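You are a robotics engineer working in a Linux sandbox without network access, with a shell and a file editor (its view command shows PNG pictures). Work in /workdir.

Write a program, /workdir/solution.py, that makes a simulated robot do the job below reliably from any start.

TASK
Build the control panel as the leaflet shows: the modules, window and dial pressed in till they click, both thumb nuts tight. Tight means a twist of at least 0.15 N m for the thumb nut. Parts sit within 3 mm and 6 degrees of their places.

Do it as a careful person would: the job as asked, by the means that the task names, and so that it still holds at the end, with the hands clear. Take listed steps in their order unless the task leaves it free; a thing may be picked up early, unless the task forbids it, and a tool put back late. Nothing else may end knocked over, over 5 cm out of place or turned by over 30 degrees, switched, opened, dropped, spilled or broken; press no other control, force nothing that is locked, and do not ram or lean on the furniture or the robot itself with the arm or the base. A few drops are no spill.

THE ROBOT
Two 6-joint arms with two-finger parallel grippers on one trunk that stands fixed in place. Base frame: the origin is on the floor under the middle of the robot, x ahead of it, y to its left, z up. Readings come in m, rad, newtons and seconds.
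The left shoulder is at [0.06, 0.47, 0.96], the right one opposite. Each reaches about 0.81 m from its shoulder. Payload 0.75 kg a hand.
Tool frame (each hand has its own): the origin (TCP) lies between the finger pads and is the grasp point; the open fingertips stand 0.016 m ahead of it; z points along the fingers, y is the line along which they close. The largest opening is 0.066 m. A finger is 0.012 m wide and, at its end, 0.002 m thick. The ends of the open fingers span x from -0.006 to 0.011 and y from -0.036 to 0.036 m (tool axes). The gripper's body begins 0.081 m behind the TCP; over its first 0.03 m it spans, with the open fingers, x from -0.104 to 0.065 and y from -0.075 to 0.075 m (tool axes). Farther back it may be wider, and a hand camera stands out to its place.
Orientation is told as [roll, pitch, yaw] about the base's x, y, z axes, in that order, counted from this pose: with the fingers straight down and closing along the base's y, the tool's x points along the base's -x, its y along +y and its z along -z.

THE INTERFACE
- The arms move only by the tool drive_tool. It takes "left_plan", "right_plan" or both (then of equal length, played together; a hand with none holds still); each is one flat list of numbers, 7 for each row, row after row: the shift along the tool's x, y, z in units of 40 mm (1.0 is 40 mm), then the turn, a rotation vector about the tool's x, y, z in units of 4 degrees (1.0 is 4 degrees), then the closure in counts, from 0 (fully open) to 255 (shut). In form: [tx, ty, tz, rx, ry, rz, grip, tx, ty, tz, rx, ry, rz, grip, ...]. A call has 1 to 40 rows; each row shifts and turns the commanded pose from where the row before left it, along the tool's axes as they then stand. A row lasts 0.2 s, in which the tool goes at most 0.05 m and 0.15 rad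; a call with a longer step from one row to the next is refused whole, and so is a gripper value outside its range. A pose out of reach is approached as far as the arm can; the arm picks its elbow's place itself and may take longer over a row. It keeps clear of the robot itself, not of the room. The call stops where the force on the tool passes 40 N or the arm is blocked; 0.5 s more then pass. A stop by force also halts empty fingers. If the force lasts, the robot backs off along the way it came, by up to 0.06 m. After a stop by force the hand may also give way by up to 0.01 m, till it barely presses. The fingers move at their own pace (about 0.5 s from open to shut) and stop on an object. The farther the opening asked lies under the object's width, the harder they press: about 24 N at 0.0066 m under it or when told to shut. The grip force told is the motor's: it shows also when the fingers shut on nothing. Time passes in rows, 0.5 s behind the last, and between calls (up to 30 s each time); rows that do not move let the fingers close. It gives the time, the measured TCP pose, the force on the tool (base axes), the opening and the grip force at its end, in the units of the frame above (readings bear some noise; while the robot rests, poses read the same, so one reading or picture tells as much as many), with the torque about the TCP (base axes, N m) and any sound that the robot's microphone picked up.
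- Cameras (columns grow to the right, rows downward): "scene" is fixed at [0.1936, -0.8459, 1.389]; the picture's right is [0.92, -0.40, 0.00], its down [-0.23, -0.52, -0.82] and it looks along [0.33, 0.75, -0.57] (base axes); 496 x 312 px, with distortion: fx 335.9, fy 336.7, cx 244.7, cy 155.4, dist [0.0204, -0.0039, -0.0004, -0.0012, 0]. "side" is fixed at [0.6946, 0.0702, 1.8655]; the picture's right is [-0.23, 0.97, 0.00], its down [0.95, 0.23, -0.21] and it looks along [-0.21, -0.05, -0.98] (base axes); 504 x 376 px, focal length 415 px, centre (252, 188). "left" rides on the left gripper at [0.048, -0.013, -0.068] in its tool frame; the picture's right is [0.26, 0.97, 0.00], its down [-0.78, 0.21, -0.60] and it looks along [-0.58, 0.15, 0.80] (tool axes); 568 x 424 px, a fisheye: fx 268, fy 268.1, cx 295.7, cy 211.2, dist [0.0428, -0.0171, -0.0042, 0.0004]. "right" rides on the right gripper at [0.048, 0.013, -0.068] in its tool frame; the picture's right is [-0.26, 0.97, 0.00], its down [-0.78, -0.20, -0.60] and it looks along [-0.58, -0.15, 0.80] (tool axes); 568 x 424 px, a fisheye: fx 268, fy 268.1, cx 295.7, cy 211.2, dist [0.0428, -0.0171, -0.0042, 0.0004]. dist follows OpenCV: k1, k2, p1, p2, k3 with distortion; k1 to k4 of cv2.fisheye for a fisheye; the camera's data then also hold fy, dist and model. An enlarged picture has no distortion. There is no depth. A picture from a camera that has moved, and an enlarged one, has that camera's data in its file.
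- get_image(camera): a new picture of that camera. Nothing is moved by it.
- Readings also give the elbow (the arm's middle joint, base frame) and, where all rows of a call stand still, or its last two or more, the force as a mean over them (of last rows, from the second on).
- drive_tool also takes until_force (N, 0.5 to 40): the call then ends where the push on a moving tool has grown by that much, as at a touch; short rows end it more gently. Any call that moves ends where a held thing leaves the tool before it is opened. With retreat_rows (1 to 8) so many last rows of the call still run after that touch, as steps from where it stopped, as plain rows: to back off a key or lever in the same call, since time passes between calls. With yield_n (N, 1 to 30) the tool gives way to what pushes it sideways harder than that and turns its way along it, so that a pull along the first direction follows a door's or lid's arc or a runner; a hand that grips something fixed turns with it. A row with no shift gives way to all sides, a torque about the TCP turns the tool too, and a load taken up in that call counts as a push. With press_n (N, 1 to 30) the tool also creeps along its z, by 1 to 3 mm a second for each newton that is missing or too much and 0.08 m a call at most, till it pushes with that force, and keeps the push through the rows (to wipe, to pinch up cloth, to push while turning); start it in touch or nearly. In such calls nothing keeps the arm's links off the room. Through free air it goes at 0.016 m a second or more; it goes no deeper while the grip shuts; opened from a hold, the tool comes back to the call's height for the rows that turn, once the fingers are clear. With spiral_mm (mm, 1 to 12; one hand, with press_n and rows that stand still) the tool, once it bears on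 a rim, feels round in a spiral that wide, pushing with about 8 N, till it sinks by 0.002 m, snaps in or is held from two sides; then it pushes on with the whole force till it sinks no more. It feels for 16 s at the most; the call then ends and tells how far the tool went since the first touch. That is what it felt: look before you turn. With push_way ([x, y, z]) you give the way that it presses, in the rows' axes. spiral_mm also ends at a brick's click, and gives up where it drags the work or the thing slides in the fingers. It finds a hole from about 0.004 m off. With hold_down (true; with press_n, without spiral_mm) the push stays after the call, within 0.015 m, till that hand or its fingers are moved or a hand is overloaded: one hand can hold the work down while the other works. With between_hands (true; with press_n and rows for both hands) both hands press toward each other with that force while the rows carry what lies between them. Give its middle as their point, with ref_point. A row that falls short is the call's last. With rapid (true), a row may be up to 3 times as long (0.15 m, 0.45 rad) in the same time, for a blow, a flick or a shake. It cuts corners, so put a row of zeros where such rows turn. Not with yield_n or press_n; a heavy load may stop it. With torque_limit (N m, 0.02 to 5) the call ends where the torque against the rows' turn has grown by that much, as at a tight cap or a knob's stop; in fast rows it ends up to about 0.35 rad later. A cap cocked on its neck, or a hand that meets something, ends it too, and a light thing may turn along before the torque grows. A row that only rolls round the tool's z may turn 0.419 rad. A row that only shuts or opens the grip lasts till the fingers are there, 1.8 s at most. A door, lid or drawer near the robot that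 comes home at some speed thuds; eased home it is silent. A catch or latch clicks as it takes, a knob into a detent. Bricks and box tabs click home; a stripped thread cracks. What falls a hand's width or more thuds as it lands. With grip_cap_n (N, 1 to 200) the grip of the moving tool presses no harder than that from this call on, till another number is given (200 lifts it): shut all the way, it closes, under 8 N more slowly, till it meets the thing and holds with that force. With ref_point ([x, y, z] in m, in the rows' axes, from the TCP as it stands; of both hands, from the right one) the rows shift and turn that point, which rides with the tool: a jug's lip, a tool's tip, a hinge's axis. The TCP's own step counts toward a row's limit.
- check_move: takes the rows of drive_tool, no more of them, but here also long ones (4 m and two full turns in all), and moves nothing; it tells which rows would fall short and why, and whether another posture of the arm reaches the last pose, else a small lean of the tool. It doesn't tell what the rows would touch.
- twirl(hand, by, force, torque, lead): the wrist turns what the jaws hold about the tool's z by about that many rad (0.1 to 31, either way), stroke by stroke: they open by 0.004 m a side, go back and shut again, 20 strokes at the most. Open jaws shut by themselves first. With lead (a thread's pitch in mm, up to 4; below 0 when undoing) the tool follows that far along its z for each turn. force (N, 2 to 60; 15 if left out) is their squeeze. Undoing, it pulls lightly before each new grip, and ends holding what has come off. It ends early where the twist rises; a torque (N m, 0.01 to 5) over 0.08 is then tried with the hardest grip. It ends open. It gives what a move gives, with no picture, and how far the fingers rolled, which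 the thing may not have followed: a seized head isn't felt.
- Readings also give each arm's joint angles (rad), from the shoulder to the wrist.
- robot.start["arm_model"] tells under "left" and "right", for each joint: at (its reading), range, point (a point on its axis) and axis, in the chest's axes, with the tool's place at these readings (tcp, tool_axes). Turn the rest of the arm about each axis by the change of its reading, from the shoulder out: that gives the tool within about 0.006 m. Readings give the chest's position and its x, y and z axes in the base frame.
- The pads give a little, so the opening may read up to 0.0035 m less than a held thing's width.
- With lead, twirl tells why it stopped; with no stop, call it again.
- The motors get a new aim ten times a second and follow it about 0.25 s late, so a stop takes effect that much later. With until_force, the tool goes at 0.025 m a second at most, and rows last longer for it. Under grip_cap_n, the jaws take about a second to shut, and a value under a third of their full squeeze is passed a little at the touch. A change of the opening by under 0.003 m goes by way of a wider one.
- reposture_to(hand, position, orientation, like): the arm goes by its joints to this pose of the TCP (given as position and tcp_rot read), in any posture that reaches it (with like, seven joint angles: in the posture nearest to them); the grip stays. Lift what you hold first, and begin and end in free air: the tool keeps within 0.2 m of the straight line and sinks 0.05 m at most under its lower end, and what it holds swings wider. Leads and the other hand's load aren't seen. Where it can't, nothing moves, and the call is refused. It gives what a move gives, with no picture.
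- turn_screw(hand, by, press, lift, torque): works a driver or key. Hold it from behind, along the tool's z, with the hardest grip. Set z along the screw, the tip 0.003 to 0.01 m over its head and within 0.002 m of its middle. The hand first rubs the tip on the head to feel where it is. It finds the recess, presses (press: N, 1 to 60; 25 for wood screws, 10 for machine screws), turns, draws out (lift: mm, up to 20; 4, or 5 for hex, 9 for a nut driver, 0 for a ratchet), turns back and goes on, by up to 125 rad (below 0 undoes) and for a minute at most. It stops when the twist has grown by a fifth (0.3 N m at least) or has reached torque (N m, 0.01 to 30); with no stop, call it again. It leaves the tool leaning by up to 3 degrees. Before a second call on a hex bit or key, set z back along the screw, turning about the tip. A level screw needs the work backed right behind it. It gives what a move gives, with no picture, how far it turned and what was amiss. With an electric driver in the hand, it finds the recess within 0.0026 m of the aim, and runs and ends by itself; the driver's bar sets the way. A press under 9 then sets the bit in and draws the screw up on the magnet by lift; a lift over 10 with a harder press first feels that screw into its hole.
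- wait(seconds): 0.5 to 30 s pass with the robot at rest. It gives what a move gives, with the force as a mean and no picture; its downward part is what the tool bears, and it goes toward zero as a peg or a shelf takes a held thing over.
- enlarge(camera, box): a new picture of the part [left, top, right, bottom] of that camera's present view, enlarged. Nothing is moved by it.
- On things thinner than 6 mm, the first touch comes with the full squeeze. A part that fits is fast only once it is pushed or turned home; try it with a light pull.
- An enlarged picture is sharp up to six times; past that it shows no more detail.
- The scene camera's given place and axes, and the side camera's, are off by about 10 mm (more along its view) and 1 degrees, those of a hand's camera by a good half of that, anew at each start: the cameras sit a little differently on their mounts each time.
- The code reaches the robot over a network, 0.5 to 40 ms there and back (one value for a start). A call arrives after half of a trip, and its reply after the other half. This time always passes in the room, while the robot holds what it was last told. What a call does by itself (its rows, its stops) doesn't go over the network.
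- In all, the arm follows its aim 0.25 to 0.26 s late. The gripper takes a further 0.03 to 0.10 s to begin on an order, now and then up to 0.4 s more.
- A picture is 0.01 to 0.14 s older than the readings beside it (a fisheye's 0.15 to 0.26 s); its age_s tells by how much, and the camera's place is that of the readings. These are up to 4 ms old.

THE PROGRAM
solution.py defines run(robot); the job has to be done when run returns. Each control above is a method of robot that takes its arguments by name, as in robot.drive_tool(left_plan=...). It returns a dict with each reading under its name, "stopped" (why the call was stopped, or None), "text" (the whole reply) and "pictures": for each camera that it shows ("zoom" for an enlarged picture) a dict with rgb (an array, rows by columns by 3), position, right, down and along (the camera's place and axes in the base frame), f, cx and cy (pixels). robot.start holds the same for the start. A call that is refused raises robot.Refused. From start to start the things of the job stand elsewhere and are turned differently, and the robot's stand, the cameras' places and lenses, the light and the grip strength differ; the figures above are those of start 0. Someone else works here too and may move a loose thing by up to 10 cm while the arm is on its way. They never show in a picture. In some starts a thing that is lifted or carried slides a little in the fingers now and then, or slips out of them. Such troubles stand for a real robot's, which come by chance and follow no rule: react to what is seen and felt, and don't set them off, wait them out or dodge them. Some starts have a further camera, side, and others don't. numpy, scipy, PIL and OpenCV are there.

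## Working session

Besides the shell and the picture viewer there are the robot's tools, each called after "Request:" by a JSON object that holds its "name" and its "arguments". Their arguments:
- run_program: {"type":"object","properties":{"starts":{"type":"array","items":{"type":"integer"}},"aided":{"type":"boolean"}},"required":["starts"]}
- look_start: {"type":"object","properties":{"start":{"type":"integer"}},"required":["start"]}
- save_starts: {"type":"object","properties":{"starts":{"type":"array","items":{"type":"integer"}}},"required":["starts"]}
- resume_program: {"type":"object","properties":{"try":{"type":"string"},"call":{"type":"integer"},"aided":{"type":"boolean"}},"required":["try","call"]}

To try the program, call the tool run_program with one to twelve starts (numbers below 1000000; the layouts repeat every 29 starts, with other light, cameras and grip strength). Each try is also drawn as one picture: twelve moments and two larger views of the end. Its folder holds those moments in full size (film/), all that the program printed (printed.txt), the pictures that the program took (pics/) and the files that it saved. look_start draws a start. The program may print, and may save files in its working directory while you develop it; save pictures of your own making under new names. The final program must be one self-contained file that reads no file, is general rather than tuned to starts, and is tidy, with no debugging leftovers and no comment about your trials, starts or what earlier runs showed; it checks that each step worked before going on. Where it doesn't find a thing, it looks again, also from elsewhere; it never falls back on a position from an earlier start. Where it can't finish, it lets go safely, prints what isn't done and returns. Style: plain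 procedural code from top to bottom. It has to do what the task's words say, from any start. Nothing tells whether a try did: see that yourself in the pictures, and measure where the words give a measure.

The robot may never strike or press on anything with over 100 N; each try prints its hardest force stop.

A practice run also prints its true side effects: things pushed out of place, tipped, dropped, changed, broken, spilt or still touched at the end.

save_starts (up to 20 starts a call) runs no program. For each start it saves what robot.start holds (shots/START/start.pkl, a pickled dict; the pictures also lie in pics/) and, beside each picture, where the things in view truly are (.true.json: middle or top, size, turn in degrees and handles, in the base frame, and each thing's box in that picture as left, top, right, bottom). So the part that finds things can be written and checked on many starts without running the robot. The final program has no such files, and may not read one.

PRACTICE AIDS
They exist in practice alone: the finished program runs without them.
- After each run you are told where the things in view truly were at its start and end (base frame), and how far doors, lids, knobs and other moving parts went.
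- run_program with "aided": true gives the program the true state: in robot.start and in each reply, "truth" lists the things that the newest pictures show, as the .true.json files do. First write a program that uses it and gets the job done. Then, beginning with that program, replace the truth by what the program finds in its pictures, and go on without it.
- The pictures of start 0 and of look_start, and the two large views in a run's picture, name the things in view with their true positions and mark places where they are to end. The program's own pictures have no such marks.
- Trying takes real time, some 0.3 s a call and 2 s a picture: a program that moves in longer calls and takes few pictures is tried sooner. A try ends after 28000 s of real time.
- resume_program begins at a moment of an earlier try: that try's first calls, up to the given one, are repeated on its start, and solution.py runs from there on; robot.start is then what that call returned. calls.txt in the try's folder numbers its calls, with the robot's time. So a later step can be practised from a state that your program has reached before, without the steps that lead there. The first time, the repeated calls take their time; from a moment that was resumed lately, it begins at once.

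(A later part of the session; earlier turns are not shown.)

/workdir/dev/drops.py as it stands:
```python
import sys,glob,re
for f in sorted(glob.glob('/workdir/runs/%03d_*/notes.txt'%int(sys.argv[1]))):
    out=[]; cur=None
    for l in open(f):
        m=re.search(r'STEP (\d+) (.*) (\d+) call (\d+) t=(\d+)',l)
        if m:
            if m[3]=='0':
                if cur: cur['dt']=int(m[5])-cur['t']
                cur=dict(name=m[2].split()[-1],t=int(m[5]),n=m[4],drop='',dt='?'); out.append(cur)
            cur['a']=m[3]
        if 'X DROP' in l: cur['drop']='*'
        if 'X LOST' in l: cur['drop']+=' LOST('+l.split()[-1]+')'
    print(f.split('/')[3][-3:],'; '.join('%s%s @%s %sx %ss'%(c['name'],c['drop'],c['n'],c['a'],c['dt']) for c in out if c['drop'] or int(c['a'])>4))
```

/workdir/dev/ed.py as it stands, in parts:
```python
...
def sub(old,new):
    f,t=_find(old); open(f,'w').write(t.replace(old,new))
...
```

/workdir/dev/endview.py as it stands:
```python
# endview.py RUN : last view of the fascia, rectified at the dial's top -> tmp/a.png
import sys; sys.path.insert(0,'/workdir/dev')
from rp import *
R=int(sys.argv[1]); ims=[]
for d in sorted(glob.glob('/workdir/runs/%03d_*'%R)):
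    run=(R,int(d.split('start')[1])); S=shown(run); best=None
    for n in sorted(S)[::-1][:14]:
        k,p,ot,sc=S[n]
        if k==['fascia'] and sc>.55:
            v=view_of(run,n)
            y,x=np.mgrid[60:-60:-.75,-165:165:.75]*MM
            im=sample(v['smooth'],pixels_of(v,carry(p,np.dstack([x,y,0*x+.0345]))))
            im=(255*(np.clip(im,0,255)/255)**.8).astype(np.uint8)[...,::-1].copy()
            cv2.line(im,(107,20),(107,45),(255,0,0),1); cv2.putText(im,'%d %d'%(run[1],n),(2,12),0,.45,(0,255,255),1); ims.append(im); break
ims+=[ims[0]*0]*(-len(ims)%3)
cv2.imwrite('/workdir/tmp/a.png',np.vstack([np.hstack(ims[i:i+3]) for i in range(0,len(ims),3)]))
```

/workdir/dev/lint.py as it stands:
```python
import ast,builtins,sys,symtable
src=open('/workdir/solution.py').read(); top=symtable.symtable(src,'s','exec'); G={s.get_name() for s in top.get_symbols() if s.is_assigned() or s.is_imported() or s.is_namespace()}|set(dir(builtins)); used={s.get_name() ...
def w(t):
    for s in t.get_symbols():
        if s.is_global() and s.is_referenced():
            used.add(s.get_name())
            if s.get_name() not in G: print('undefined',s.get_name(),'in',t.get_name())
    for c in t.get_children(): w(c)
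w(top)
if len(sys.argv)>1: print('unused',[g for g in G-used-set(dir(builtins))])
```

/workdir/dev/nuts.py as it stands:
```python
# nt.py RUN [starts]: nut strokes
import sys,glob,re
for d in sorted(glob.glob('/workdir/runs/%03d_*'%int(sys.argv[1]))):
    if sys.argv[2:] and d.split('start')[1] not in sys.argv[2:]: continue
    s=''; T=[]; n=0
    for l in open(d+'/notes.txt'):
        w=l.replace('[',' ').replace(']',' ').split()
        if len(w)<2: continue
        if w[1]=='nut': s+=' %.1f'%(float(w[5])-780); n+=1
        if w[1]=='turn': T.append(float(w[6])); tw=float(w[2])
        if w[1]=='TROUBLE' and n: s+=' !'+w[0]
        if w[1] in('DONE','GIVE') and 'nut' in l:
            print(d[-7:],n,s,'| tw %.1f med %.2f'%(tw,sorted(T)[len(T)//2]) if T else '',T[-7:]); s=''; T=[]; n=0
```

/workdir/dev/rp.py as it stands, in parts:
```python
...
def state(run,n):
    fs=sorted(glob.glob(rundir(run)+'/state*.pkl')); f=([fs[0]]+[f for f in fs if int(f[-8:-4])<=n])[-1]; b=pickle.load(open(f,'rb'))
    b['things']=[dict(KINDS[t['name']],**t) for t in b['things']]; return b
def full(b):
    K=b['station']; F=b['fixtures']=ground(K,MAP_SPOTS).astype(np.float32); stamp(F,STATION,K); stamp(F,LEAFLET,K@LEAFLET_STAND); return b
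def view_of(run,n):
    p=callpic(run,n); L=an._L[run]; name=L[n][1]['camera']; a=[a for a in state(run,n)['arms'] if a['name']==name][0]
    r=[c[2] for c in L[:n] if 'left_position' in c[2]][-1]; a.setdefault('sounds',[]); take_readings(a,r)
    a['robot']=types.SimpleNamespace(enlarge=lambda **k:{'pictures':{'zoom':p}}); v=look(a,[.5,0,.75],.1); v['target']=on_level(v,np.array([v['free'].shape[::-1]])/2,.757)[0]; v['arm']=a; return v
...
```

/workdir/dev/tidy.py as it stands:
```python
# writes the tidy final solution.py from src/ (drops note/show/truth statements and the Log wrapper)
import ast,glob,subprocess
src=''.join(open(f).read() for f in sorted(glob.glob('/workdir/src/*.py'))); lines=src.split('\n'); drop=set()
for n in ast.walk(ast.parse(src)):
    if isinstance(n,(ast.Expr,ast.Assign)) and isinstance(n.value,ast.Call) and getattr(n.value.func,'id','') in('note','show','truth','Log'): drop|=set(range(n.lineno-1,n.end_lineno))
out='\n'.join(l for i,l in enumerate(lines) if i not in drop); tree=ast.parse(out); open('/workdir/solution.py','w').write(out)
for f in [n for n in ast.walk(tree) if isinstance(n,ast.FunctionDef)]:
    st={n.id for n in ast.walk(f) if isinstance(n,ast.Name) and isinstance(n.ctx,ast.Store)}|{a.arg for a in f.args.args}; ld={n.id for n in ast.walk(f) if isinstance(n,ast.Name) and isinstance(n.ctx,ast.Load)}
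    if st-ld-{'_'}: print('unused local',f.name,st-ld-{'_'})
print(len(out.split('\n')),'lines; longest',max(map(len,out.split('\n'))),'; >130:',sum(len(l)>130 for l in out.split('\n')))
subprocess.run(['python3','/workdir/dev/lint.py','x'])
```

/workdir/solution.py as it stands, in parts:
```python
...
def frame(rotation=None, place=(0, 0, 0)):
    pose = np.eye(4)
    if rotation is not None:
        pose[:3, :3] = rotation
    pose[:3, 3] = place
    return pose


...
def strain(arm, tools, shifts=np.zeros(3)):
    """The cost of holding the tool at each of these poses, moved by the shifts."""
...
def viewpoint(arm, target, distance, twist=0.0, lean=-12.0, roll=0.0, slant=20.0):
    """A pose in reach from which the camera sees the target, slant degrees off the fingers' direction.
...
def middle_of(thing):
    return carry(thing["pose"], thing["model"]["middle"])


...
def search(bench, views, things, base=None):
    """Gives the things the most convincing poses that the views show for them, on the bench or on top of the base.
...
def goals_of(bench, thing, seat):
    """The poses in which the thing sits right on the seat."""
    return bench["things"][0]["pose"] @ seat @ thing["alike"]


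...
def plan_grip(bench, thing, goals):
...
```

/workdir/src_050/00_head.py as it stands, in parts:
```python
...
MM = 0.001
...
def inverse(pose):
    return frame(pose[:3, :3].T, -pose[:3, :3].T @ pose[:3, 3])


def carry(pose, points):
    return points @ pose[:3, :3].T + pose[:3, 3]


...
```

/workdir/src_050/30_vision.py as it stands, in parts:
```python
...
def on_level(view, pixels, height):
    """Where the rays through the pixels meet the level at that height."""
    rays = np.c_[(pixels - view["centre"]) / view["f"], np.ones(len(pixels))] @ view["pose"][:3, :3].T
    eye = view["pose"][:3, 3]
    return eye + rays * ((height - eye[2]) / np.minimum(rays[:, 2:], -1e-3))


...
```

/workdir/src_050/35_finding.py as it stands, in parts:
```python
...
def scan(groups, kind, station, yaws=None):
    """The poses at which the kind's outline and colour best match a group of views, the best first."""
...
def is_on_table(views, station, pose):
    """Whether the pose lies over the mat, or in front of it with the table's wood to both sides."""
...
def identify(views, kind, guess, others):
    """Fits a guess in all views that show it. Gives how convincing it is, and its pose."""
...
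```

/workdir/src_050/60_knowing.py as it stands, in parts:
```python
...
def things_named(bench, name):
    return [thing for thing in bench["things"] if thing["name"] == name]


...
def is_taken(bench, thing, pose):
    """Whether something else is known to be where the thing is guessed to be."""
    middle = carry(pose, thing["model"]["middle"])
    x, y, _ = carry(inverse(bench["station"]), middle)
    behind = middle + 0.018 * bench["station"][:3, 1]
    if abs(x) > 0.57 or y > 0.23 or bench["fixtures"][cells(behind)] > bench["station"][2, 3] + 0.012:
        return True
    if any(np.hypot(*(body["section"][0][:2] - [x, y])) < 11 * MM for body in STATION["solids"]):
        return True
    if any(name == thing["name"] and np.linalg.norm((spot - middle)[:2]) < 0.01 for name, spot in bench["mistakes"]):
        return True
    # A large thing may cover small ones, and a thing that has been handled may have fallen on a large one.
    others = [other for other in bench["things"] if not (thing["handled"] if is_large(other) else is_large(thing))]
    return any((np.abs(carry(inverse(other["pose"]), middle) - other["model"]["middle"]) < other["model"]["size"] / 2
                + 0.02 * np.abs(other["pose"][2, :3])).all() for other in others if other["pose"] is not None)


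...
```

View /workdir/tmp/a.png

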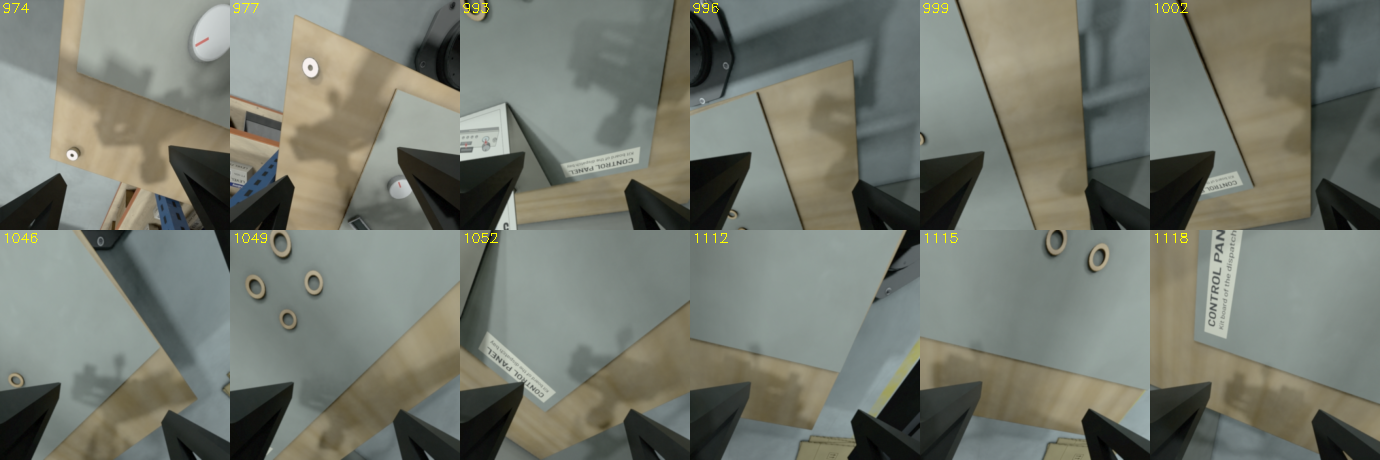

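```bash
cd /workdir; cat > tmp/q2.py <<'E'
import sys; sys.path.insert(0,'/workdir/dev')
from rp import *
run=(50,337); b=full(state(run,959)); K=b['station']
t=things_named(b,'thumb nut')[0]; t['pose']=None
vs=[view_of(run,n) for n in (974,977)]
for s,p in scan([[v] for v in vs],t,K)[:8]:
    print(round(float(s),2), carry(inverse(K),p[:3,3])/MM, is_taken(b,t,p), is_on_table(vs,K,p), round(identify(vs,t,p,[])[0],2))
# table corners
for n,pts in ((977,[(65,15),(47,175)]),(996,[(163,60),(170,175)]),(1002,[(160,218)])):
    v=view_of(run,n); k=max(v['free'].shape)/230
    print(n, carry(inverse(K),on_level(v,np.array(pts)*k,.74))/MM)
E
python3 tmp/q2.py; grep -n "MAP_SPOTS\|0\.57\|0\.6[0-9]*\b" src/45_planning.py src/40_arms.py src/70_handling.py | cut -c1-170; python3 sh.py cells height_map
```

```text
1.3 [ 574.3 -215.6   -9. ] True True 1.46
1.27 [ 574.1 -214.9   -9. ] True True 1.46
0.74 [ 615.8 -111.    -9. ] True True 0.95
0.7 [ 428.9 -298.2   -9. ] False False 0.69
0.68 [622.6 -82.2  -9. ] True True 0.74
0.62 [367.5 -89.2   0. ] True True 0.95
0.61 [380.8 -79.5   0. ] True True 0.92
0.6 [612.4 -58.6  -9. ] True True 0.58
977 [[ 603.3 -261.3   -8.2]
 [ 610.1  -26.3   -8.2]]
996 [[-592.6 -223.3   -8.2]
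 [-589.7  -40.7   -8.2]]
1002 [[-568.5  494.3   -8.2]]
src/45_planning.py:7:MAP_SPOTS = MAP_CORNER + CELL * np.moveaxis(np.mgrid[:600, :1200], 0, -1)
src/45_planning.py:37:    index = np.round((points[..., :2] - MAP_CORNER) / CELL).astype(int).clip(0, np.array(MAP_SPOTS.shape[:2]) - 1)
src/45_planning.py:45:    tops = top_heights(model, pose, MAP_SPOTS[box].reshape(-1, 2))
src/45_planning.py:94:    excess = ((length - 0.574) / 0.012, (0.26 - span) / 0.025, (18 - (rise + crook) / DEG) / 3, (35 - bend) / 10,
src/45_planning.py:118:    floor, heights = bench["fixtures"] if large else ground(station, MAP_SPOTS), heights.copy()
src/40_arms.py:8:ARM_LENGTH = 0.606
src/70_handling.py:28:    for grace in np.arange(0, 0.6, 0.1):
src/70_handling.py:74:        seen = score > (0.68 if is_large(thing) else 0.5)
src/70_handling.py:130:    for enough, most_pitch, most_cant in ((0.72, 5, 0), (0.66, 50, 0), (0, 45, 30)):
src/70_handling.py:142:    if score < (0.6 if is_large(thing) else 0.42):
src/70_handling.py:223:        stalls = stalls + 1 if before - height < 0.6 and held_up > np.clip(height - ENTRY[name] + 1.5, 2, 4) else 0
def cells(points):
    index = np.round((points[..., :2] - MAP_CORNER) / CELL).astype(int).clip(0, np.array(MAP_SPOTS.shape[:2]) - 1)
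    return index[..., 0], index[..., 1]

def height_map(bench, without=()):
    """The heights of the bench and of all that is known to lie on it, apart from the given things."""
    heights = bench["fixtures"].copy()
    for thing in bench["things"]:
        if thing["pose"] is not None and not any(thing is other for other in without):
            stamp(heights, thing["model"], thing["pose"])
    return heights
```

```bash
cd /workdir; cd dev; python3 - <<'E'
from ed import *
sub("if abs(x) > 0.57 or y > 0.23","if abs(x) > 0.6 or y > 0.24")
E
cd ..; sh build.sh; cat src/80_job.py; grep -n "^def " src/45_planning.py src/70_handling.py | cut -c1-120
```

```text
# ---------------------------------------------------------------- sliding the panel into reach

def dragged(pose, stud, shifts):
    """The panel's poses on the way, as one stud is drawn along by each of the shifts and the far end trails it."""
    lever, ways = pose[:3, :3] @ stud, np.linspace(0, shifts, 20, axis=1)
    off = np.arctan2(np.cross(lever, shifts)[:, 2], shifts @ lever)[:, None]
    yaws = off - 2 * np.arctan(np.tan(off / 2) * np.exp(-np.linalg.norm(ways, axis=2) / 0.31))
    turns = Rotation.from_rotvec(yaws.reshape(-1, 1) * Z).as_matrix().reshape(*yaws.shape, 3, 3)
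    poses = np.tile(pose, (*yaws.shape, 1, 1))
    poses[..., :3, :3] = turns @ pose[:3, :3]
    poses[..., :3, 3] += lever + ways - turns @ lever
    return poses


def loose_parts(bench):
    """The small parts that have been found and aren't fitted yet."""
    return [thing for thing in bench["things"] if thing["seat"] is None and thing["pose"] is not None and not is_large(thing)]


def nut_on(bench, stud):
    spot = carry(bench["things"][0]["pose"], stud + 42 * MM * Z)
    return next((nut for nut in things_named(bench, "thumb nut") if is_near(nut, spot, 0.012)), None)


def best_slide(bench, stud, places, leeway):
    """The slide by this stud that brings the places best into reach: its gain, its poses, and the parts in its way."""
    pose, station = bench["things"][0]["pose"], bench["station"]
    x, y = np.mgrid[-0.252:0.253:0.009, -0.15:0.031:0.005].reshape(2, -1)
    shifts = np.vstack([np.zeros(3), np.c_[x, y, 0 * x] @ station[:3, :3].T])
    paths = dragged(pose, stud, shifts)
    parts = loose_parts(bench)
    middles = (np.reshape([middle_of(part) for part in parts], (-1, 3)) - paths[..., None, :3, 3]) @ paths[..., :3, :3]
    gaps = np.linalg.norm(np.maximum(np.abs(middles[..., :2]) - HOUSING["size"][:2] / 2, 0), axis=-1).min(1)
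    in_way = gaps < np.minimum(gaps[0] - MM, [part["model"]["radius"] + 0.01 for part in parts])
    spots = np.vstack([stud, np.array(places) * MM]) @ paths[:, -1, :3, :3].transpose(0, 2, 1) + paths[:, -1, None, :3, 3]
    spans = np.array([np.linalg.norm((spots - arm["shoulder"])[..., :2], axis=2) for arm in bench["arms"]])
    handle = np.maximum(spans[:, :1, 0], spans[:, :, 0]).min(0)
    costs = ((np.maximum(spans.min(0)[:, 1:] - UPRIGHT_SPAN, 0) / leeway) ** 2).mean(1)
    costs += (paths[:, -1, :3, 0] @ station[:3, 1] / 0.3) ** 4 + np.linalg.norm(shifts, axis=1) / 0.2 + 0.4 * in_way.sum(1)
    costs[1:] += (np.maximum(handle[1:] - 0.66, 0) / 0.03) ** 4
    heights = height_map(bench, [thing for thing in bench["things"] if thing["seat"] is not None or not is_large(thing)])
    room = cv2.distanceTransform((np.abs(heights - station[2, 3]) < MM).astype(np.uint8), cv2.DIST_L2, 3) * CELL
    border = rim(HOUSING["solids"][0]["section"], 4 * MM)[0]
    for i in np.argsort(costs):
        margins = room[cells(border @ paths[i, :, :3, :3].transpose(0, 2, 1) + paths[i, :, None, :3, 3])]
        if (margins >= np.minimum(margins[0] - MM, 6 * MM)).all():
            return {"gain": costs[0] - costs[i], "stud": stud, "path": paths[i],
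                    "in way": [part for part, blocking in zip(parts, in_way[i]) if blocking]}


def slide_panel(bench, stud, end):
    """Grips the stud, or the nut that sits loose on it, and slides the panel along by it."""
    housing, nut = bench["things"][0], nut_on(bench, stud)
    shift = (carry(end, stud) - carry(housing["pose"], stud)) * [1, 1, 0]
    housing["pinches"] = [(stud / MM + 45 * Z, ANY_WAY, 22, 0) if nut else (stud / MM + 40 * Z, ANY_WAY, 6, 0)]
    onward = np.array([strain(arm, shifted(housing["pose"], shift) @ grips_of(housing)[0]) for arm in bench["arms"]])
    choice = best_grip(bench, housing, onward, danger_zones(height_map(bench, [housing, nut])))
    if choice["cost"] >= 80:
        raise RuntimeError("the stud is out of reach")
    arm = choice["arm"]
    note(" slide panel", arm["name"], choice["cost"], stud[0], shift / MM, difference(end, housing["pose"]) / U)
    grasp(bench, housing, choice)
    start = tool_pose(arm)
    riders = [(part, inverse(housing["pose"]) @ part["pose"]) for part in loose_parts(bench) if is_on_panel(bench, part, 0)]
    try:
        move(arm, shifted(start, shift), pace=0.15)
        for force in (1.5, 3, 4.5, 6):
            miss = (shift - difference(tool_pose(arm), start)[:3]) * [1, 1, 0]
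            if np.linalg.norm(miss) > 3 * MM:
                push(arm, [(shifted(start, shift), force * unit(miss))], 2)
    finally:
        shift = difference(tool_pose(arm), start)[:3] * [1, 1, 0]
        place_panel(bench, dragged(housing["pose"], stud, shift[None])[0, -1])
        for part, place in riders:
            part["pose"] = housing["pose"] @ place
        release(bench, arm, choice["gap"])
    find_panel(bench)
    note(" slid panel", shift / MM, difference(end, housing["pose"]) / U)


def bring_into_reach(bench, places, leeway):
    """Slides the panel till these places on it are handy, after clearing its way."""
    studs = [np.array([x, y, 0]) * MM for x, y in POST_SPOTS]
    studs = [stud for stud in studs if not nut_on(bench, stud) or nut_on(bench, stud)["seat"] is None]
    unfitted = [thing for thing in bench["things"] if thing["seat"] is None and thing["name"] != "thumb nut"]
    if not studs or any(thing["pose"] is not None and is_on_panel(bench, thing) and is_large(thing) for thing in unfitted):
        return
    for _ in range(5):
        slide = max((best_slide(bench, stud, places, leeway) for stud in studs), key=lambda slide: slide["gain"])
        if slide["gain"] < 0.15:
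            break
        bench["lane"] = slide["path"]
        for part in slide["in way"]:
            find(bench, part)
            put_aside(bench, part)
        if not slide["in way"]:
            slide_panel(bench, slide["stud"], slide["path"][-1])
    bench["lane"] = []


# ---------------------------------------------------------------- the job

def is_seated(bench, thing, seat):
    """Whether the part, which has just been looked at, is in its seat; a nut may still be up its stud."""
    if np.linalg.norm(difference(thing["pose"], bench["things"][0]["pose"] @ seat)[:3]) > 0.03:
        return False
    if is_large(thing):
        off = inverse(levelled(bench, bench["things"][0]["pose"], seat)) @ thing["pose"]
        note(" seated?", difference(off, np.eye(4)) / U)
        return abs(yaw_of(off)) < 10 * DEG and np.abs(carry(off, thing["model"]["corners"][::2])[:, 2]).max() < 6 * MM
    view = look(nearest_arm(bench, middle_of(thing)), middle_of(thing), 0.14)
    if not sight_panel(bench, view):
        find_panel(bench)
    goal = min(goals_of(bench, thing, seat), key=lambda goal: np.linalg.norm(difference(thing["pose"], goal)[3:]))
    if thing["name"] == "thumb nut":
        goal = shifted(goal, np.clip(thing["pose"][2, 3] - goal[2, 3], 0, 6 * MM) * Z)
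    sight, miss = unit(middle_of(thing) - view["pose"][:3, 3]), middle_of(thing) - carry(goal, thing["model"]["middle"])
    angles = np.abs(difference(thing["pose"], goal)[3:]) / DEG
    note(" seated?", miss / MM, angles)
    return (np.linalg.norm(miss - 0.55 * (miss @ sight) * sight) < 3 * MM
            and np.hypot(*angles[:2]) < (12 if thing["name"] == "dial" else 8) and (angles[2] < 5 or len(thing["alike"]) >= 24))


def press_home(bench, thing):
    """Presses the part while a click is missing, and again as long as that makes a sound."""
    for _ in range(3):
        heard = len(bench["sounds"])
        if thing["name"] in CLICKING and clicks_missing(bench):
            tap(bench, thing)
        if len(bench["sounds"]) == heard:
            break


def mend_pops(bench, spot):
    """If a fitted part has been heard to pop out, presses the ones that lie open, the nearest to the spot first."""
    covered = panel_top(bench)["model"] is FASCIA
    fitted = [thing for thing in bench["things"] if thing["seat"] is not None and (thing["model"] is SELECTOR or not covered)]
    for thing in sorted(fitted, key=lambda thing: np.linalg.norm(middle_of(thing) - spot)) * 2:
        try:
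            press_home(bench, thing)
        except RuntimeError as trouble:
            recover(bench, trouble)


def upend(thing):
    """Takes the other end for the top of a block that sits in its socket but won't click."""
    if not thing["upended"]:
        height = thing["model"]["size"][2] / MM
        thing["pinches"] = thing["pinches"] + [((x, y, height - z), *rest) for (x, y, z), *rest in thing["pinches"]]
    thing["upended"], thing["pose"] = True, tipped(thing, thing["pose"], 180)
    note("UPEND", thing["name"])


def clear_shaft(bench, dial):
    """Takes a dial that sits badly off the selector switch, and presses that home again if it has come loose."""
    bench["sounds"].remove("due")
    try:
        if is_on_panel(bench, dial, 0):
            take_off_dial(bench, dial)
        mend_pops(bench, middle_of(dial))
        if clicks_missing(bench):
            raise LookupError("the selector switch has come loose and won't click again")
        bench["sounds"].clear()
    finally:
        bench["sounds"].insert(0, "due")


def is_done(bench, thing, seat):
    """Looks for the part, and if it is in its seat, makes it fast. Tells whether that has come about."""
    name, sounds = thing["name"], bench["sounds"]
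    find(bench, thing)
    seated = is_seated(bench, thing, seat)
    if name == "dial" and ("pop" in sounds or is_on_panel(bench, thing, 0) and not seated):
        # A loose selector switch can't be pressed home through the dial.
        clear_shaft(bench, thing)
        find(bench, thing)
        return False
    if not seated and is_large(thing) and is_near(thing, carry(bench["things"][0]["pose"], seat[:3, 3]), 0.035):
        bear_down(bench, thing, seat)
        find(bench, thing)
        seated = is_seated(bench, thing, seat)
    if not seated:
        return False
    if name == "thumb nut":
        screw_down(bench, thing)
    press_home(bench, thing)
    if name == "dial" and "pop" in sounds:
        raise RuntimeError("the selector switch has come loose")
    if name not in CLICKING or "snap" in sounds:
        return True
    if name in BLOCKS:
        upend(thing)
    return False


def recover(bench, trouble):
    """Frees the hands after a mishap. If the panel is amiss, seeks it, and puts its top back down if that has come up."""
    note("TROUBLE", str(trouble)[:150])
    with suppress(RuntimeError):
        let_go(bench)
        try:
            if re.search("panel|housing", str(trouble)):
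                find_panel(bench)
        except RuntimeError:
            top, last = panel_top(bench), bench["things"][0]["pose"]
            find(bench, top)
            top["pose"] = max(top["pose"] @ top["alike"], key=lambda pose: pose[:3, 0] @ last[:3, 0])
            place_panel(bench, top["pose"] @ inverse(top["seat"]))
            if top["model"] is not HOUSING and not is_seated(bench, top, top["seat"]):
                bear_down(bench, top, top["seat"])


def fit_part(bench, steps):
    """Does the first of these steps of the leaflet, looking and trying again till it is done."""
    name, place = steps[0]
    later = [place for name, place in steps if name != "thumb nut"]
    seat = frame(None, np.array(place) * MM)
    spot = carry(bench["things"][0]["pose"], seat[:3, 3])
    loose = [thing for thing in things_named(bench, name) if thing["seat"] is None]
    thing = min(loose, key=lambda t: 9 if t["pose"] is None else np.linalg.norm(middle_of(t) - spot))
    bench["sounds"][:] = ["due"] * (name in CLICKING)
    for attempt in range(30):
        try:
            note("STEP", 19 - len(steps), name, attempt, "call", calls(bench))
            if name == "thumb nut":
                bring_into_reach(bench, [place, *later], [0.008] + [1 if steps[1][0] == name else 0.05] * len(later))
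            elif not has_clicked(bench) and (name == "selector switch" or attempt > 2 and name != "circuit board"):
                bring_into_reach(bench, later, [0.06 / np.clip(attempt - 2, 1, 4)] + [0.06] * len(later[1:]))
            if has_clicked(bench) or is_done(bench, thing, seat):
                break
            carry_toward_seat(bench, thing, seat)
        except (RuntimeError, ValueError) as trouble:
            recover(bench, trouble)
    else:
        raise LookupError(f"the {name} can't be fitted")
    thing["seat"] = seat
    place_panel(bench, panel_top(bench)["pose"] @ inverse(panel_top(bench)["seat"]))
    if name not in ("dial", "window"):
        mend_pops(bench, spot)
    if clicks_missing(bench):
        raise LookupError("a fitted part has come loose and won't click again")
    note("DONE", name, bench["sounds"])


def get_ready(arms):
    """Calibrates the arms and looks over the bench, more than once if need be. Gives what is known of the bench."""
    for tries_left in (2, 1, 0):
        try:
            bench = take_stock(arms, calibrate_arms(arms))
            find_front(bench)
            return bench
        except RuntimeError as trouble:
            note("TROUBLE", trouble)
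            if not tries_left:
                raise


def run(robot):
    robot = Log(robot)
    arms = [make_arm(robot, name) for name in ("right", "left")]
    mishaps = (LookupError, RuntimeError, ValueError, robot.Refused)
    bench, steps = None, STEPS
    try:
        bench = get_ready(arms)
        # The nut on the robot's left comes first, since there is more room to slide the panel to the right.
        studs = iter(sorted(POST_SPOTS, key=lambda spot: -spot[0] * bench["things"][0]["pose"][1, 0]))
        steps = [(name, (*next(studs), place[2]) if name == "thumb nut" else place) for name, place in STEPS]
        while steps:
            fit_part(bench, steps)
            steps.pop(0)
        print("The control panel is built.")
    except mishaps as trouble:
        note("GIVE UP", __import__("traceback").format_exc())
        print(f"Stopped: {trouble}. Not done: {', '.join(name for name, _ in steps)}.")
        if bench:
            with suppress(*mishaps):
                let_go(bench)
    for arm in arms:
        with suppress(*mishaps):
            park(arm)
src/45_planning.py:22:def pivoted(vector):
src/45_planning.py:27:def on_finger(points, side, gap):
src/45_planning.py:31:def hand_points(gap):
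src/45_planning.py:36:def cells(points):
src/45_planning.py:41:def stamp(heights, model, pose):
src/45_planning.py:49:def height_map(bench, without=()):
src/45_planning.py:58:def widened(heights, margin):
src/45_planning.py:63:def danger_zones(heights):
src/45_planning.py:68:def crowding(zones, tool, gap):
src/45_planning.py:82:def strain(arm, tools, shifts=np.zeros(3)):
src/45_planning.py:100:def grips_of(thing):
src/45_planning.py:112:def stopovers(bench, thing, heights):
src/45_planning.py:140:def opening(width, play):
src/45_planning.py:144:def seating_costs(arm, thing, goals, grips, widths, zones):
src/45_planning.py:155:def plan_route(bench, thing, goals):
src/45_planning.py:181:def best_grip(bench, thing, onward, zones):
src/45_planning.py:203:def best_stopover(bench, hold):
src/70_handling.py:5:def smooth(share):
src/70_handling.py:10:def ease_down(arm, pose):
src/70_handling.py:21:def approach(arm, pose, tolerance, lever=0):
src/70_handling.py:44:def relax(arm, rest=0):
src/70_handling.py:49:def lift(arm, height, rest=0):
src/70_handling.py:54:def lift_off(arm):
src/70_handling.py:61:def reach_for(bench, thing, choice):
src/70_handling.py:82:def grasp(bench, thing, choice):
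src/70_handling.py:93:def release(bench, arm, gap):
src/70_handling.py:104:def gauge(bench, thing):
src/70_handling.py:119:def check_hold(bench):
src/70_handling.py:147:def set_down(bench, pose):
src/70_handling.py:161:def let_go(bench):
src/70_handling.py:199:def height_over(hold, goal):
src/70_handling.py:204:def sink(bench, goal, tool, enough):
src/70_handling.py:227:def feel_in(bench, goal, tries, enough):
src/70_handling.py:248:def slip_on_shaft(bench, goal):
src/70_handling.py:268:def clicks_missing(bench):
src/70_handling.py:273:def has_clicked(bench):
src/70_handling.py:277:def tap(bench, thing):
src/70_handling.py:304:def goals_of(bench, thing, seat):
src/70_handling.py:309:def hover_over(thing, goal, grip, height=32):
src/70_handling.py:315:def take_aim(bench, seat, which):
src/70_handling.py:324:def put_in_seat(bench, seat, which):
src/70_handling.py:348:def bear_down(bench, thing, seat):
src/70_handling.py:361:def is_on_panel(bench, thing, margin=0.018):
src/70_handling.py:365:def plan_grip(bench, thing, goals):
src/70_handling.py:374:def pick_up(bench, hold):
src/70_handling.py:384:def put_down(bench, pose):
src/70_handling.py:392:def put_aside(bench, thing):
src/70_handling.py:399:def carry_toward_seat(bench, thing, seat):
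```

```bash
cd /workdir; python3 dev/nuts.py 50 2>&1 | cut -c1-170 | head -40; python3 dev/drops.py 50 | cut -c1-150 | head -30; python3 dev/endview.py 50 | tail -14 | cut -c1-200
```

```text
tart319 7  7.9 6.6 5.9 5.0 4.0 3.3 2.0 | tw -2.4 med 0.16 [0.15, 0.17, 0.19, 0.33, 0.47, 0.36, 0.42]
tart319 7  6.4 5.6 4.6 3.6 2.6 1.8 0.9 | tw -1.6 med 0.12 [0.14, 0.1, 0.2, 0.27, 0.4, 0.33, 0.32]
tart321 8  9.1 8.2 7.3 6.4 5.8 4.7 3.8 3.1 | tw 2.7 med 0.15 [0.16, 0.32, 0.31, 0.31, 0.3, 0.22, 0.34]
tart321 8  8.7 8.1 7.1 6.0 5.5 4.4 3.5 2.4 | tw 2.7 med 0.15 [0.2, 0.17, 0.25, 0.06, 0.24, 0.24, 0.33]
tart323 7  5.9 5.3 4.6 3.5 2.8 2.0 1.1 | tw -2.8 med 0.14 [0.12, 0.15, 0.2, 0.28, 0.36, 0.41, 0.39]
tart323 7  5.1 4.1 3.2 2.3 1.6 0.7 -0.4 | tw -2.5 med 0.18 [0.32, 0.33, 0.21, 0.25, 0.31, 0.36, 0.41]
tart325 7  7.4 6.8 5.7 5.0 4.2 3.0 2.2 | tw -2.6 med 0.12 [0.1, 0.15, 0.14, 0.23, 0.37, 0.44, 0.4]
tart325 7  7.4 6.8 6.0 4.8 4.0 3.3 2.1 | tw -2.6 med 0.12 [0.1, 0.09, 0.12, 0.21, 0.38, 0.39, 0.34]
tart328 7  5.6 5.0 4.1 3.3 2.2 1.1 0.6 | tw -2.7 med 0.13 [0.13, 0.13, 0.15, 0.18, 0.34, 0.39, 0.35]
tart328 7  5.3 4.3 3.4 2.7 1.6 0.9 0.0 | tw -2.5 med 0.15 [0.2, 0.15, 0.11, 0.2, 0.35, 0.34, 0.42]
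tart330 7  10.0 8.9 8.3 7.4 6.6 5.7 5.0 | tw -2.6 med 0.13 [0.14, 0.16, 0.17, 0.28, 0.36, 0.43, 0.42]
tart330 8  9.6 8.9 8.2 6.9 6.2 5.4 4.7 4.1 | tw 2.3 med 0.13 [0.26, 0.21, 0.08, 0.37, 0.36, 0.25, 0.32]
tart332 8  8.8 7.5 7.3 6.0 5.4 4.6 3.7 2.7 | tw 1.0 med 0.13 [0.12, 0.12, 0.16, 0.23, 0.38, 0.44, 0.4]
tart332 7  8.3 7.2 6.7 5.6 5.0 3.6 2.9 | tw -2.5 med 0.15 [0.13, 0.15, 0.26, 0.32, 0.37, 0.43, 0.39]
tart334 7  8.0 7.5 6.6 5.9 4.9 4.1 3.4 | tw -2.6 med 0.14 [0.09, 0.16, 0.19, 0.3, 0.4, 0.46, 0.5]
tart334 7  7.8 7.0 6.3 5.4 4.2 3.5 2.8 | tw -2.6 med 0.15 [0.17, 0.18, 0.18, 0.3, 0.38, 0.43, 0.35]
tart337 8  5.8 4.9 4.0 3.3 2.1 1.4 0.7 -0.2 | tw 2.3 med 0.14 [0.43, 0.23, 0.29, 0.24, 0.24, 0.2, 0.32]
tart340 7  8.0 7.3 6.4 5.5 4.6 3.7 3.0 | tw -2.6 med 0.13 [0.15, 0.13, 0.2, 0.3, 0.35, 0.41, 0.46]
tart340 7  7.5 6.6 5.9 5.0 4.1 3.1 2.4 | tw -2.6 med 0.13 [0.13, 0.17, 0.18, 0.3, 0.4, 0.47, 0.4]
tart343 7  4.2 3.3 2.4 1.7 0.9 -0.3 -0.9 | tw -2.5 med 0.12 [0.11, 0.17, 0.22, 0.28, 0.35, 0.41, 0.48]
tart343 8  5.1 4.4 3.3 2.6 1.7 0.9 0.1 -0.7 | tw 2.1 med 0.11 [0.3, 0.23, 0.21, 0.1, 0.14, 0.26, 0.41]
tart347 8  12.7 12.0 11.1 10.2 9.4 8.1 7.2 6.1 | tw 2.3 med 0.14 [0.42, 0.26, 0.24, 0.07, 0.21, 0.39, 0.46]
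tart347 8  12.7 12.0 11.1 10.1 9.1 8.3 7.5 6.8 | tw 2.5 med 0.12 [0.19, 0.09, 0.06, 0.26, 0.36, 0.38, 0.3]
319 
321 
323 
325 
328 
330 
332 
334 
337 
340 
343 
347 
```

View /workdir/tmp/a.png

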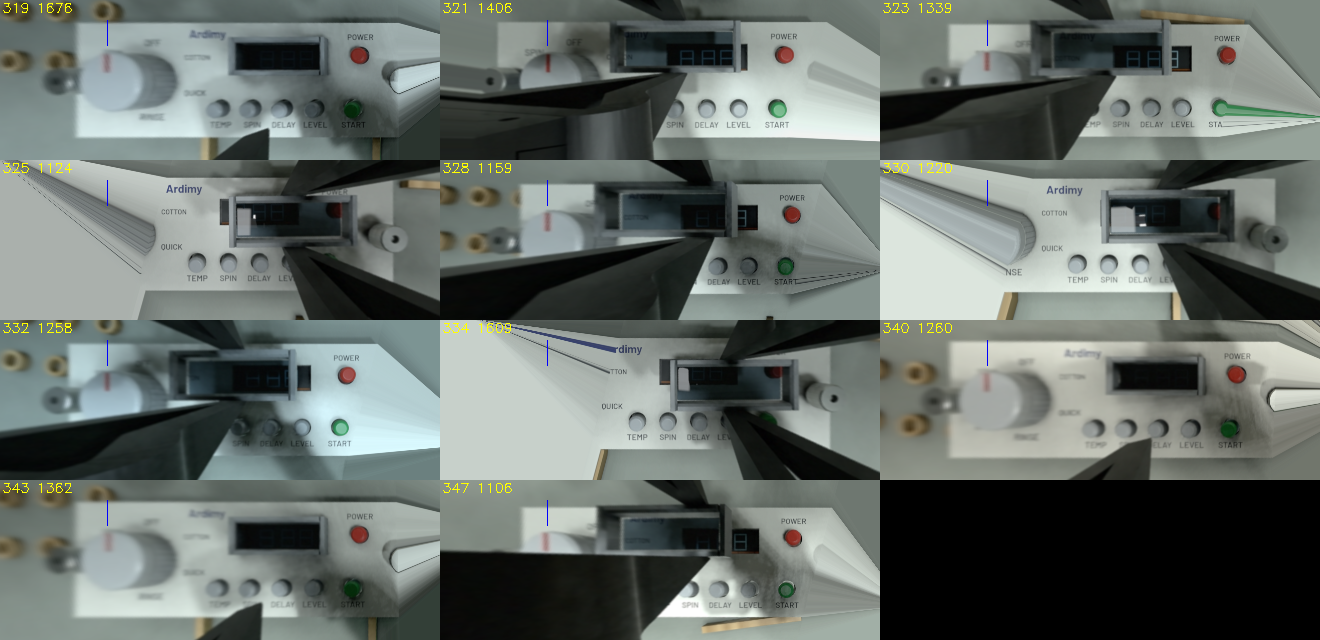

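```bash
cd /workdir; cat src/75_nuts.py; python3 sh.py plan_grip pick_up reach_for; cat dev/endview.py
```

```text
# ---------------------------------------------------------------- the thumb nuts

STROKE = 2.75
PITCH = MM / (2 * np.pi)
UPRIGHT_SPAN = 0.565
TIGHT = 0.18
# A nut runs free for at least so many long turns of the wrist. From there on they are short.
FREE_RUN = 42


def on_axis(arm, axis, twist, spot):
    """The tool's pose with a spot of its own at that point of the nut's axis, and as upright as the reach allows."""
    outward = (axis - arm["shoulder"]) * [1, 1, 0]
    lean = np.cross(-Z, unit(outward)) * max(0, np.linalg.norm(outward) - UPRIGHT_SPAN - 3 * MM) / TOOL_LENGTH
    pose = posed(arm, axis, lean, twist)
    return shifted(pose, axis - carry(pose, spot))


def grip_nut(bench, arm, nut):
    """Looks where the nut is now, and shuts the fingers high on its knurl. Gives the point of its axis between them."""
    view = look(arm, middle_of(nut), 0.035)
    score, pose = recognise(view, nut, [frame(None, nut["pose"][:3, 3] + z * MM * Z) for z in (0, -3, 3)], 9)
    note(" nut", score, pose[:3, 3] / MM, (pose[2, 3] - bench["things"][0]["pose"][2, 3]) / MM - 33)
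    show(view, NUT, pose, (), score)
    if score < 0.5:
        raise RuntimeError("the thumb nut can't be made out on its stud")
    place_panel(bench, shifted(bench["things"][0]["pose"], (pose[:3, 3] - nut["pose"][:3, 3]) * [1, 1, 0]))
    nut["pose"] = shifted(pose, max(0, bench["things"][0]["pose"][2, 3] + 33 * MM - pose[2, 3]) * Z)
    axis = middle_of(nut) + 4 * MM * Z
    approach(arm, on_axis(arm, axis, STROKE, PAD - MM * X), 0.8)
    set_gap(arm, 0)
    drive(arm, [], 3)
    if abs(arm["gap"] - 21 * MM) > 3 * MM:
        raise RuntimeError("the fingers missed the thumb nut")
    return axis


def twists_in(torques):
    """What the later torques have beyond the wrist's friction, which the free run shows."""
    return np.array(torques[FREE_RUN:]) - np.median(torques[:FREE_RUN] or 0)


def is_tight(torques):
    return sum(twists_in(torques) > TIGHT) >= 3


def turn_nut(arm, axis, torques):
    """One stroke of the wrist, pressing down so that the panel stays put. It ends early if the fingers slide off.

    Adds the torques that it reads, and gives the twist that it ends at.
    """
    spot = carry(inverse(tool_pose(arm)), axis) * X + PAD * Z
    start, twist, gripping = carry(tool_pose(arm), spot), STROKE, True
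    while gripping and twist > -STROKE and not is_tight(torques):
        short = 0.07 if sum(twists_in(torques)[-12:] > 0.09) > 1 else 0.2
        steps, press = ([0.265, 0.53, 0.795], 4) if len(torques) < FREE_RUN else ([short], 6)
        twists = np.maximum(twist - np.array(steps), -STROKE)
        reply = push(arm, [(on_axis(arm, start + PITCH * (twist - STROKE) * Z, twist, spot), -press * Z) for twist in twists],
                     rapid=True)
        twist, drift = twists[-1], (carry(tool_pose(arm), spot) - axis) / MM
        gripping = drift[2] > -5.5 and np.hypot(*drift[:2]) < 7
        torques.append(-arm["read"][:3, 2] @ reply[arm["name"] + "_torque"] * gripping)
        note("  turn", twist, drift, -arm["read"][:3, 2] @ reply[arm["name"] + "_torque"], arm["gap"] / MM, len(torques))
    return twist


def screw_down(bench, nut):
    """Runs the nut down its stud stroke by stroke, till the wrist feels that it is tight."""
    arm = min(bench["arms"], key=lambda arm: np.linalg.norm(middle_of(nut) - arm["shoulder"]))
    gap, torques = opening(22 * MM, 7), nut.setdefault("torques", [])
    set_gap(arm, gap)
    travel(bench, arm, on_axis(arm, middle_of(nut) + 0.025 * Z, STROKE, PAD))
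    try:
        for _ in range(16):
            axis = grip_nut(bench, arm, nut)
            twist = turn_nut(arm, axis, torques)
            if is_tight(torques):
                return
            relax(arm)
            set_gap(arm, gap)
            drive(arm, [], 2)
            get_in_step(arm)
            twists = np.linspace(twist, STROKE, 3 + int((STROKE - twist) / 0.38))
            push(arm, [(on_axis(arm, axis + 5 * MM * Z, twist, PAD), np.zeros(3)) for twist in twists], 2, rapid=True)
        raise RuntimeError("the thumb nut doesn't get tight")
    finally:
        release(bench, arm, gap)
def plan_grip(bench, thing, goals):
    thing["origin"] = thing["pose"]
    choice, stops = plan_route(bench, thing, goals)
    if choice["cost"] >= 80:
        raise RuntimeError(f"there is no way to grip the {thing['name']}")
    note(" plan", choice["arm"]["name"], choice["cost"], "lean", np.arccos(min(1, -(thing["pose"] @ choice["reach"])[2, 2])) / DEG, "width", choice["width"] / MM, "stretch", stretch(choice["arm"], thing["pose"] @ choice["reach"]) / MM)
    return dict(choice, thing=thing, stops=stops)

def pick_up(bench, hold):
    """Grips and lifts the thing. The grip counts as failed till the thing has been put down well."""
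    thing = hold["thing"]
    thing["failed"].append((thing["pose"] @ hold["reach"])[:3, :3])
    grasp(bench, thing, hold)
    thing["handled"], bench["hold"] = True, hold
    lift(hold["arm"], 0.03, 2)
    check_hold(bench)

def reach_for(bench, thing, choice):
    """Brings the open fingers to the thing, after a last look at it from just above."""
    arm = choice["arm"]
    set_gap(arm, max(choice["gap"], 0.025))
    travel(bench, arm, shifted(thing["pose"] @ choice["reach"], 0.035 * Z))
    if thing["seat"] is not None:
        seen = sight_panel(bench, look(arm, carry(thing["pose"] @ choice["reach"], PAD), 0.12))
    else:
        target = carry(thing["pose"] @ choice["reach"], PAD) if is_large(thing) else middle_of(thing)
        view, others = look(arm, target, min(thing["model"]["radius"], 0.1) + 0.02), neighbours(bench, thing, thing["pose"])
        score, pose = recognise(view, thing, [shifted(thing["pose"], z * MM * Z) for z in (0, -3, 3)], 9, others)
        note(" hover", score, difference(pose, thing["pose"]) / U)
        show(view, thing["model"], pose, others, score)
        seen = score > (0.68 if is_large(thing) else 0.5)
        thing["pose"] = pose if seen else thing["pose"]
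    if not seen:
        raise RuntimeError(f"the {thing['name']} isn't where it was")
    set_gap(arm, choice["gap"])
    approach(arm, thing["pose"] @ choice["reach"], 1.2)

# endview.py RUN : last view of the fascia, rectified at the dial's top -> tmp/a.png
import sys; sys.path.insert(0,'/workdir/dev')
from rp import *
R=int(sys.argv[1]); ims=[]
for d in sorted(glob.glob('/workdir/runs/%03d_*'%R)):
    run=(R,int(d.split('start')[1])); S=shown(run); best=None
    for n in sorted(S)[::-1][:14]:
        k,p,ot,sc=S[n]
        if k==['fascia'] and sc>.55:
            v=view_of(run,n)
            y,x=np.mgrid[60:-60:-.75,-165:165:.75]*MM
            im=sample(v['smooth'],pixels_of(v,carry(p,np.dstack([x,y,0*x+.0345]))))
            im=(255*(np.clip(im,0,255)/255)**.8).astype(np.uint8)[...,::-1].copy()
            cv2.line(im,(107,20),(107,45),(255,0,0),1); cv2.putText(im,'%d %d'%(run[1],n),(2,12),0,.45,(0,255,255),1); ims.append(im); break
ims+=[ims[0]*0]*(-len(ims)%3)
cv2.imwrite('/workdir/tmp/a.png',np.vstack([np.hstack(ims[i:i+3]) for i in range(0,len(ims),3)]))
```

```bash
cd /workdir; cat > tmp/q3.py <<'E'
import sys; sys.path.insert(0,'/workdir/dev')
from rp import *
run=(50,337); b=full(state(run,959)); K=b['station']
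t=things_named(b,'thumb nut')[0]; t['pose']=None
vs=[view_of(run,n) for n in (974,977)]
search(b,vs,[t]); print(middle_of(t)/MM)
seat=frame(None,np.array([138,0,33])*MM)
for x in (138,-138):
    seat=frame(None,np.array([x,0,33])*MM)
    h=plan_grip(b,t,goals_of(b,t,seat)); print(h['cost'],h['arm']['name'])
a=b['arms'][0]; print(a['name'], strain(a,viewpoint(a,middle_of(t),.15,0,0,0,17)[None]))
E
python3 tmp/q3.py; python3 dev/tidy.py; wc solution.py; grep -n "note(\|show(\|Log\|truth\|open(\|pickle\|start [0-9]\|trial\|earlier run" solution.py | head; awk 'length>132' solution.py | wc -l; sed -n 1,60p solution.py
```

```text
[ 320.6 -602.4  746.9]
0.39151142551004503 right
5.881708097779229 right
right [0.]
unused ['run']
2582 lines; longest 130 ; >130: 0
  2581  16696 128977 solution.py
0
"""Builds the control panel of the leaflet with two arms and their hand cameras."""
import re
from contextlib import suppress

import cv2
import numpy as np
from scipy import ndimage
from scipy.optimize import least_squares
from scipy.spatial.transform import Rotation

MM = 0.001
DEG = np.pi / 180
X, Y, Z = np.eye(3)


# ---------------------------------------------------------------- poses

def unit(v):
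    return v / (np.linalg.norm(v, axis=-1, keepdims=True) + 1e-12)


def turn(vector):
    return cv2.Rodrigues(np.asarray(vector, float))[0]


def turn_vector(rotation):
    return Rotation.from_matrix(rotation).as_rotvec()


def frame(rotation=None, place=(0, 0, 0)):
    pose = np.eye(4)
    if rotation is not None:
        pose[:3, :3] = rotation
    pose[:3, 3] = place
    return pose


def inverse(pose):
    return frame(pose[:3, :3].T, -pose[:3, :3].T @ pose[:3, 3])


def carry(pose, points):
    return points @ pose[:3, :3].T + pose[:3, 3]


def nudged(pose, step):
    """The pose shifted by step[:3] and turned about its origin by step[3:], in the outer axes."""
    return frame(turn(step[3:]) @ pose[:3, :3], pose[:3, 3] + step[:3])


def shifted(pose, shift):
    return frame(pose[:3, :3], pose[:3, 3] + shift)


def difference(pose, other):
    """The step that nudges other onto pose."""
    return np.r_[pose[:3, 3] - other[:3, 3], turn_vector(pose[:3, :3] @ other[:3, :3].T)]


def yaw_of(pose):
```

```bash
cd /workdir; cp solution.py solution_tidy_051.py; rm -rf src_051; cp -r src src_051
```

```text
(no output)
```

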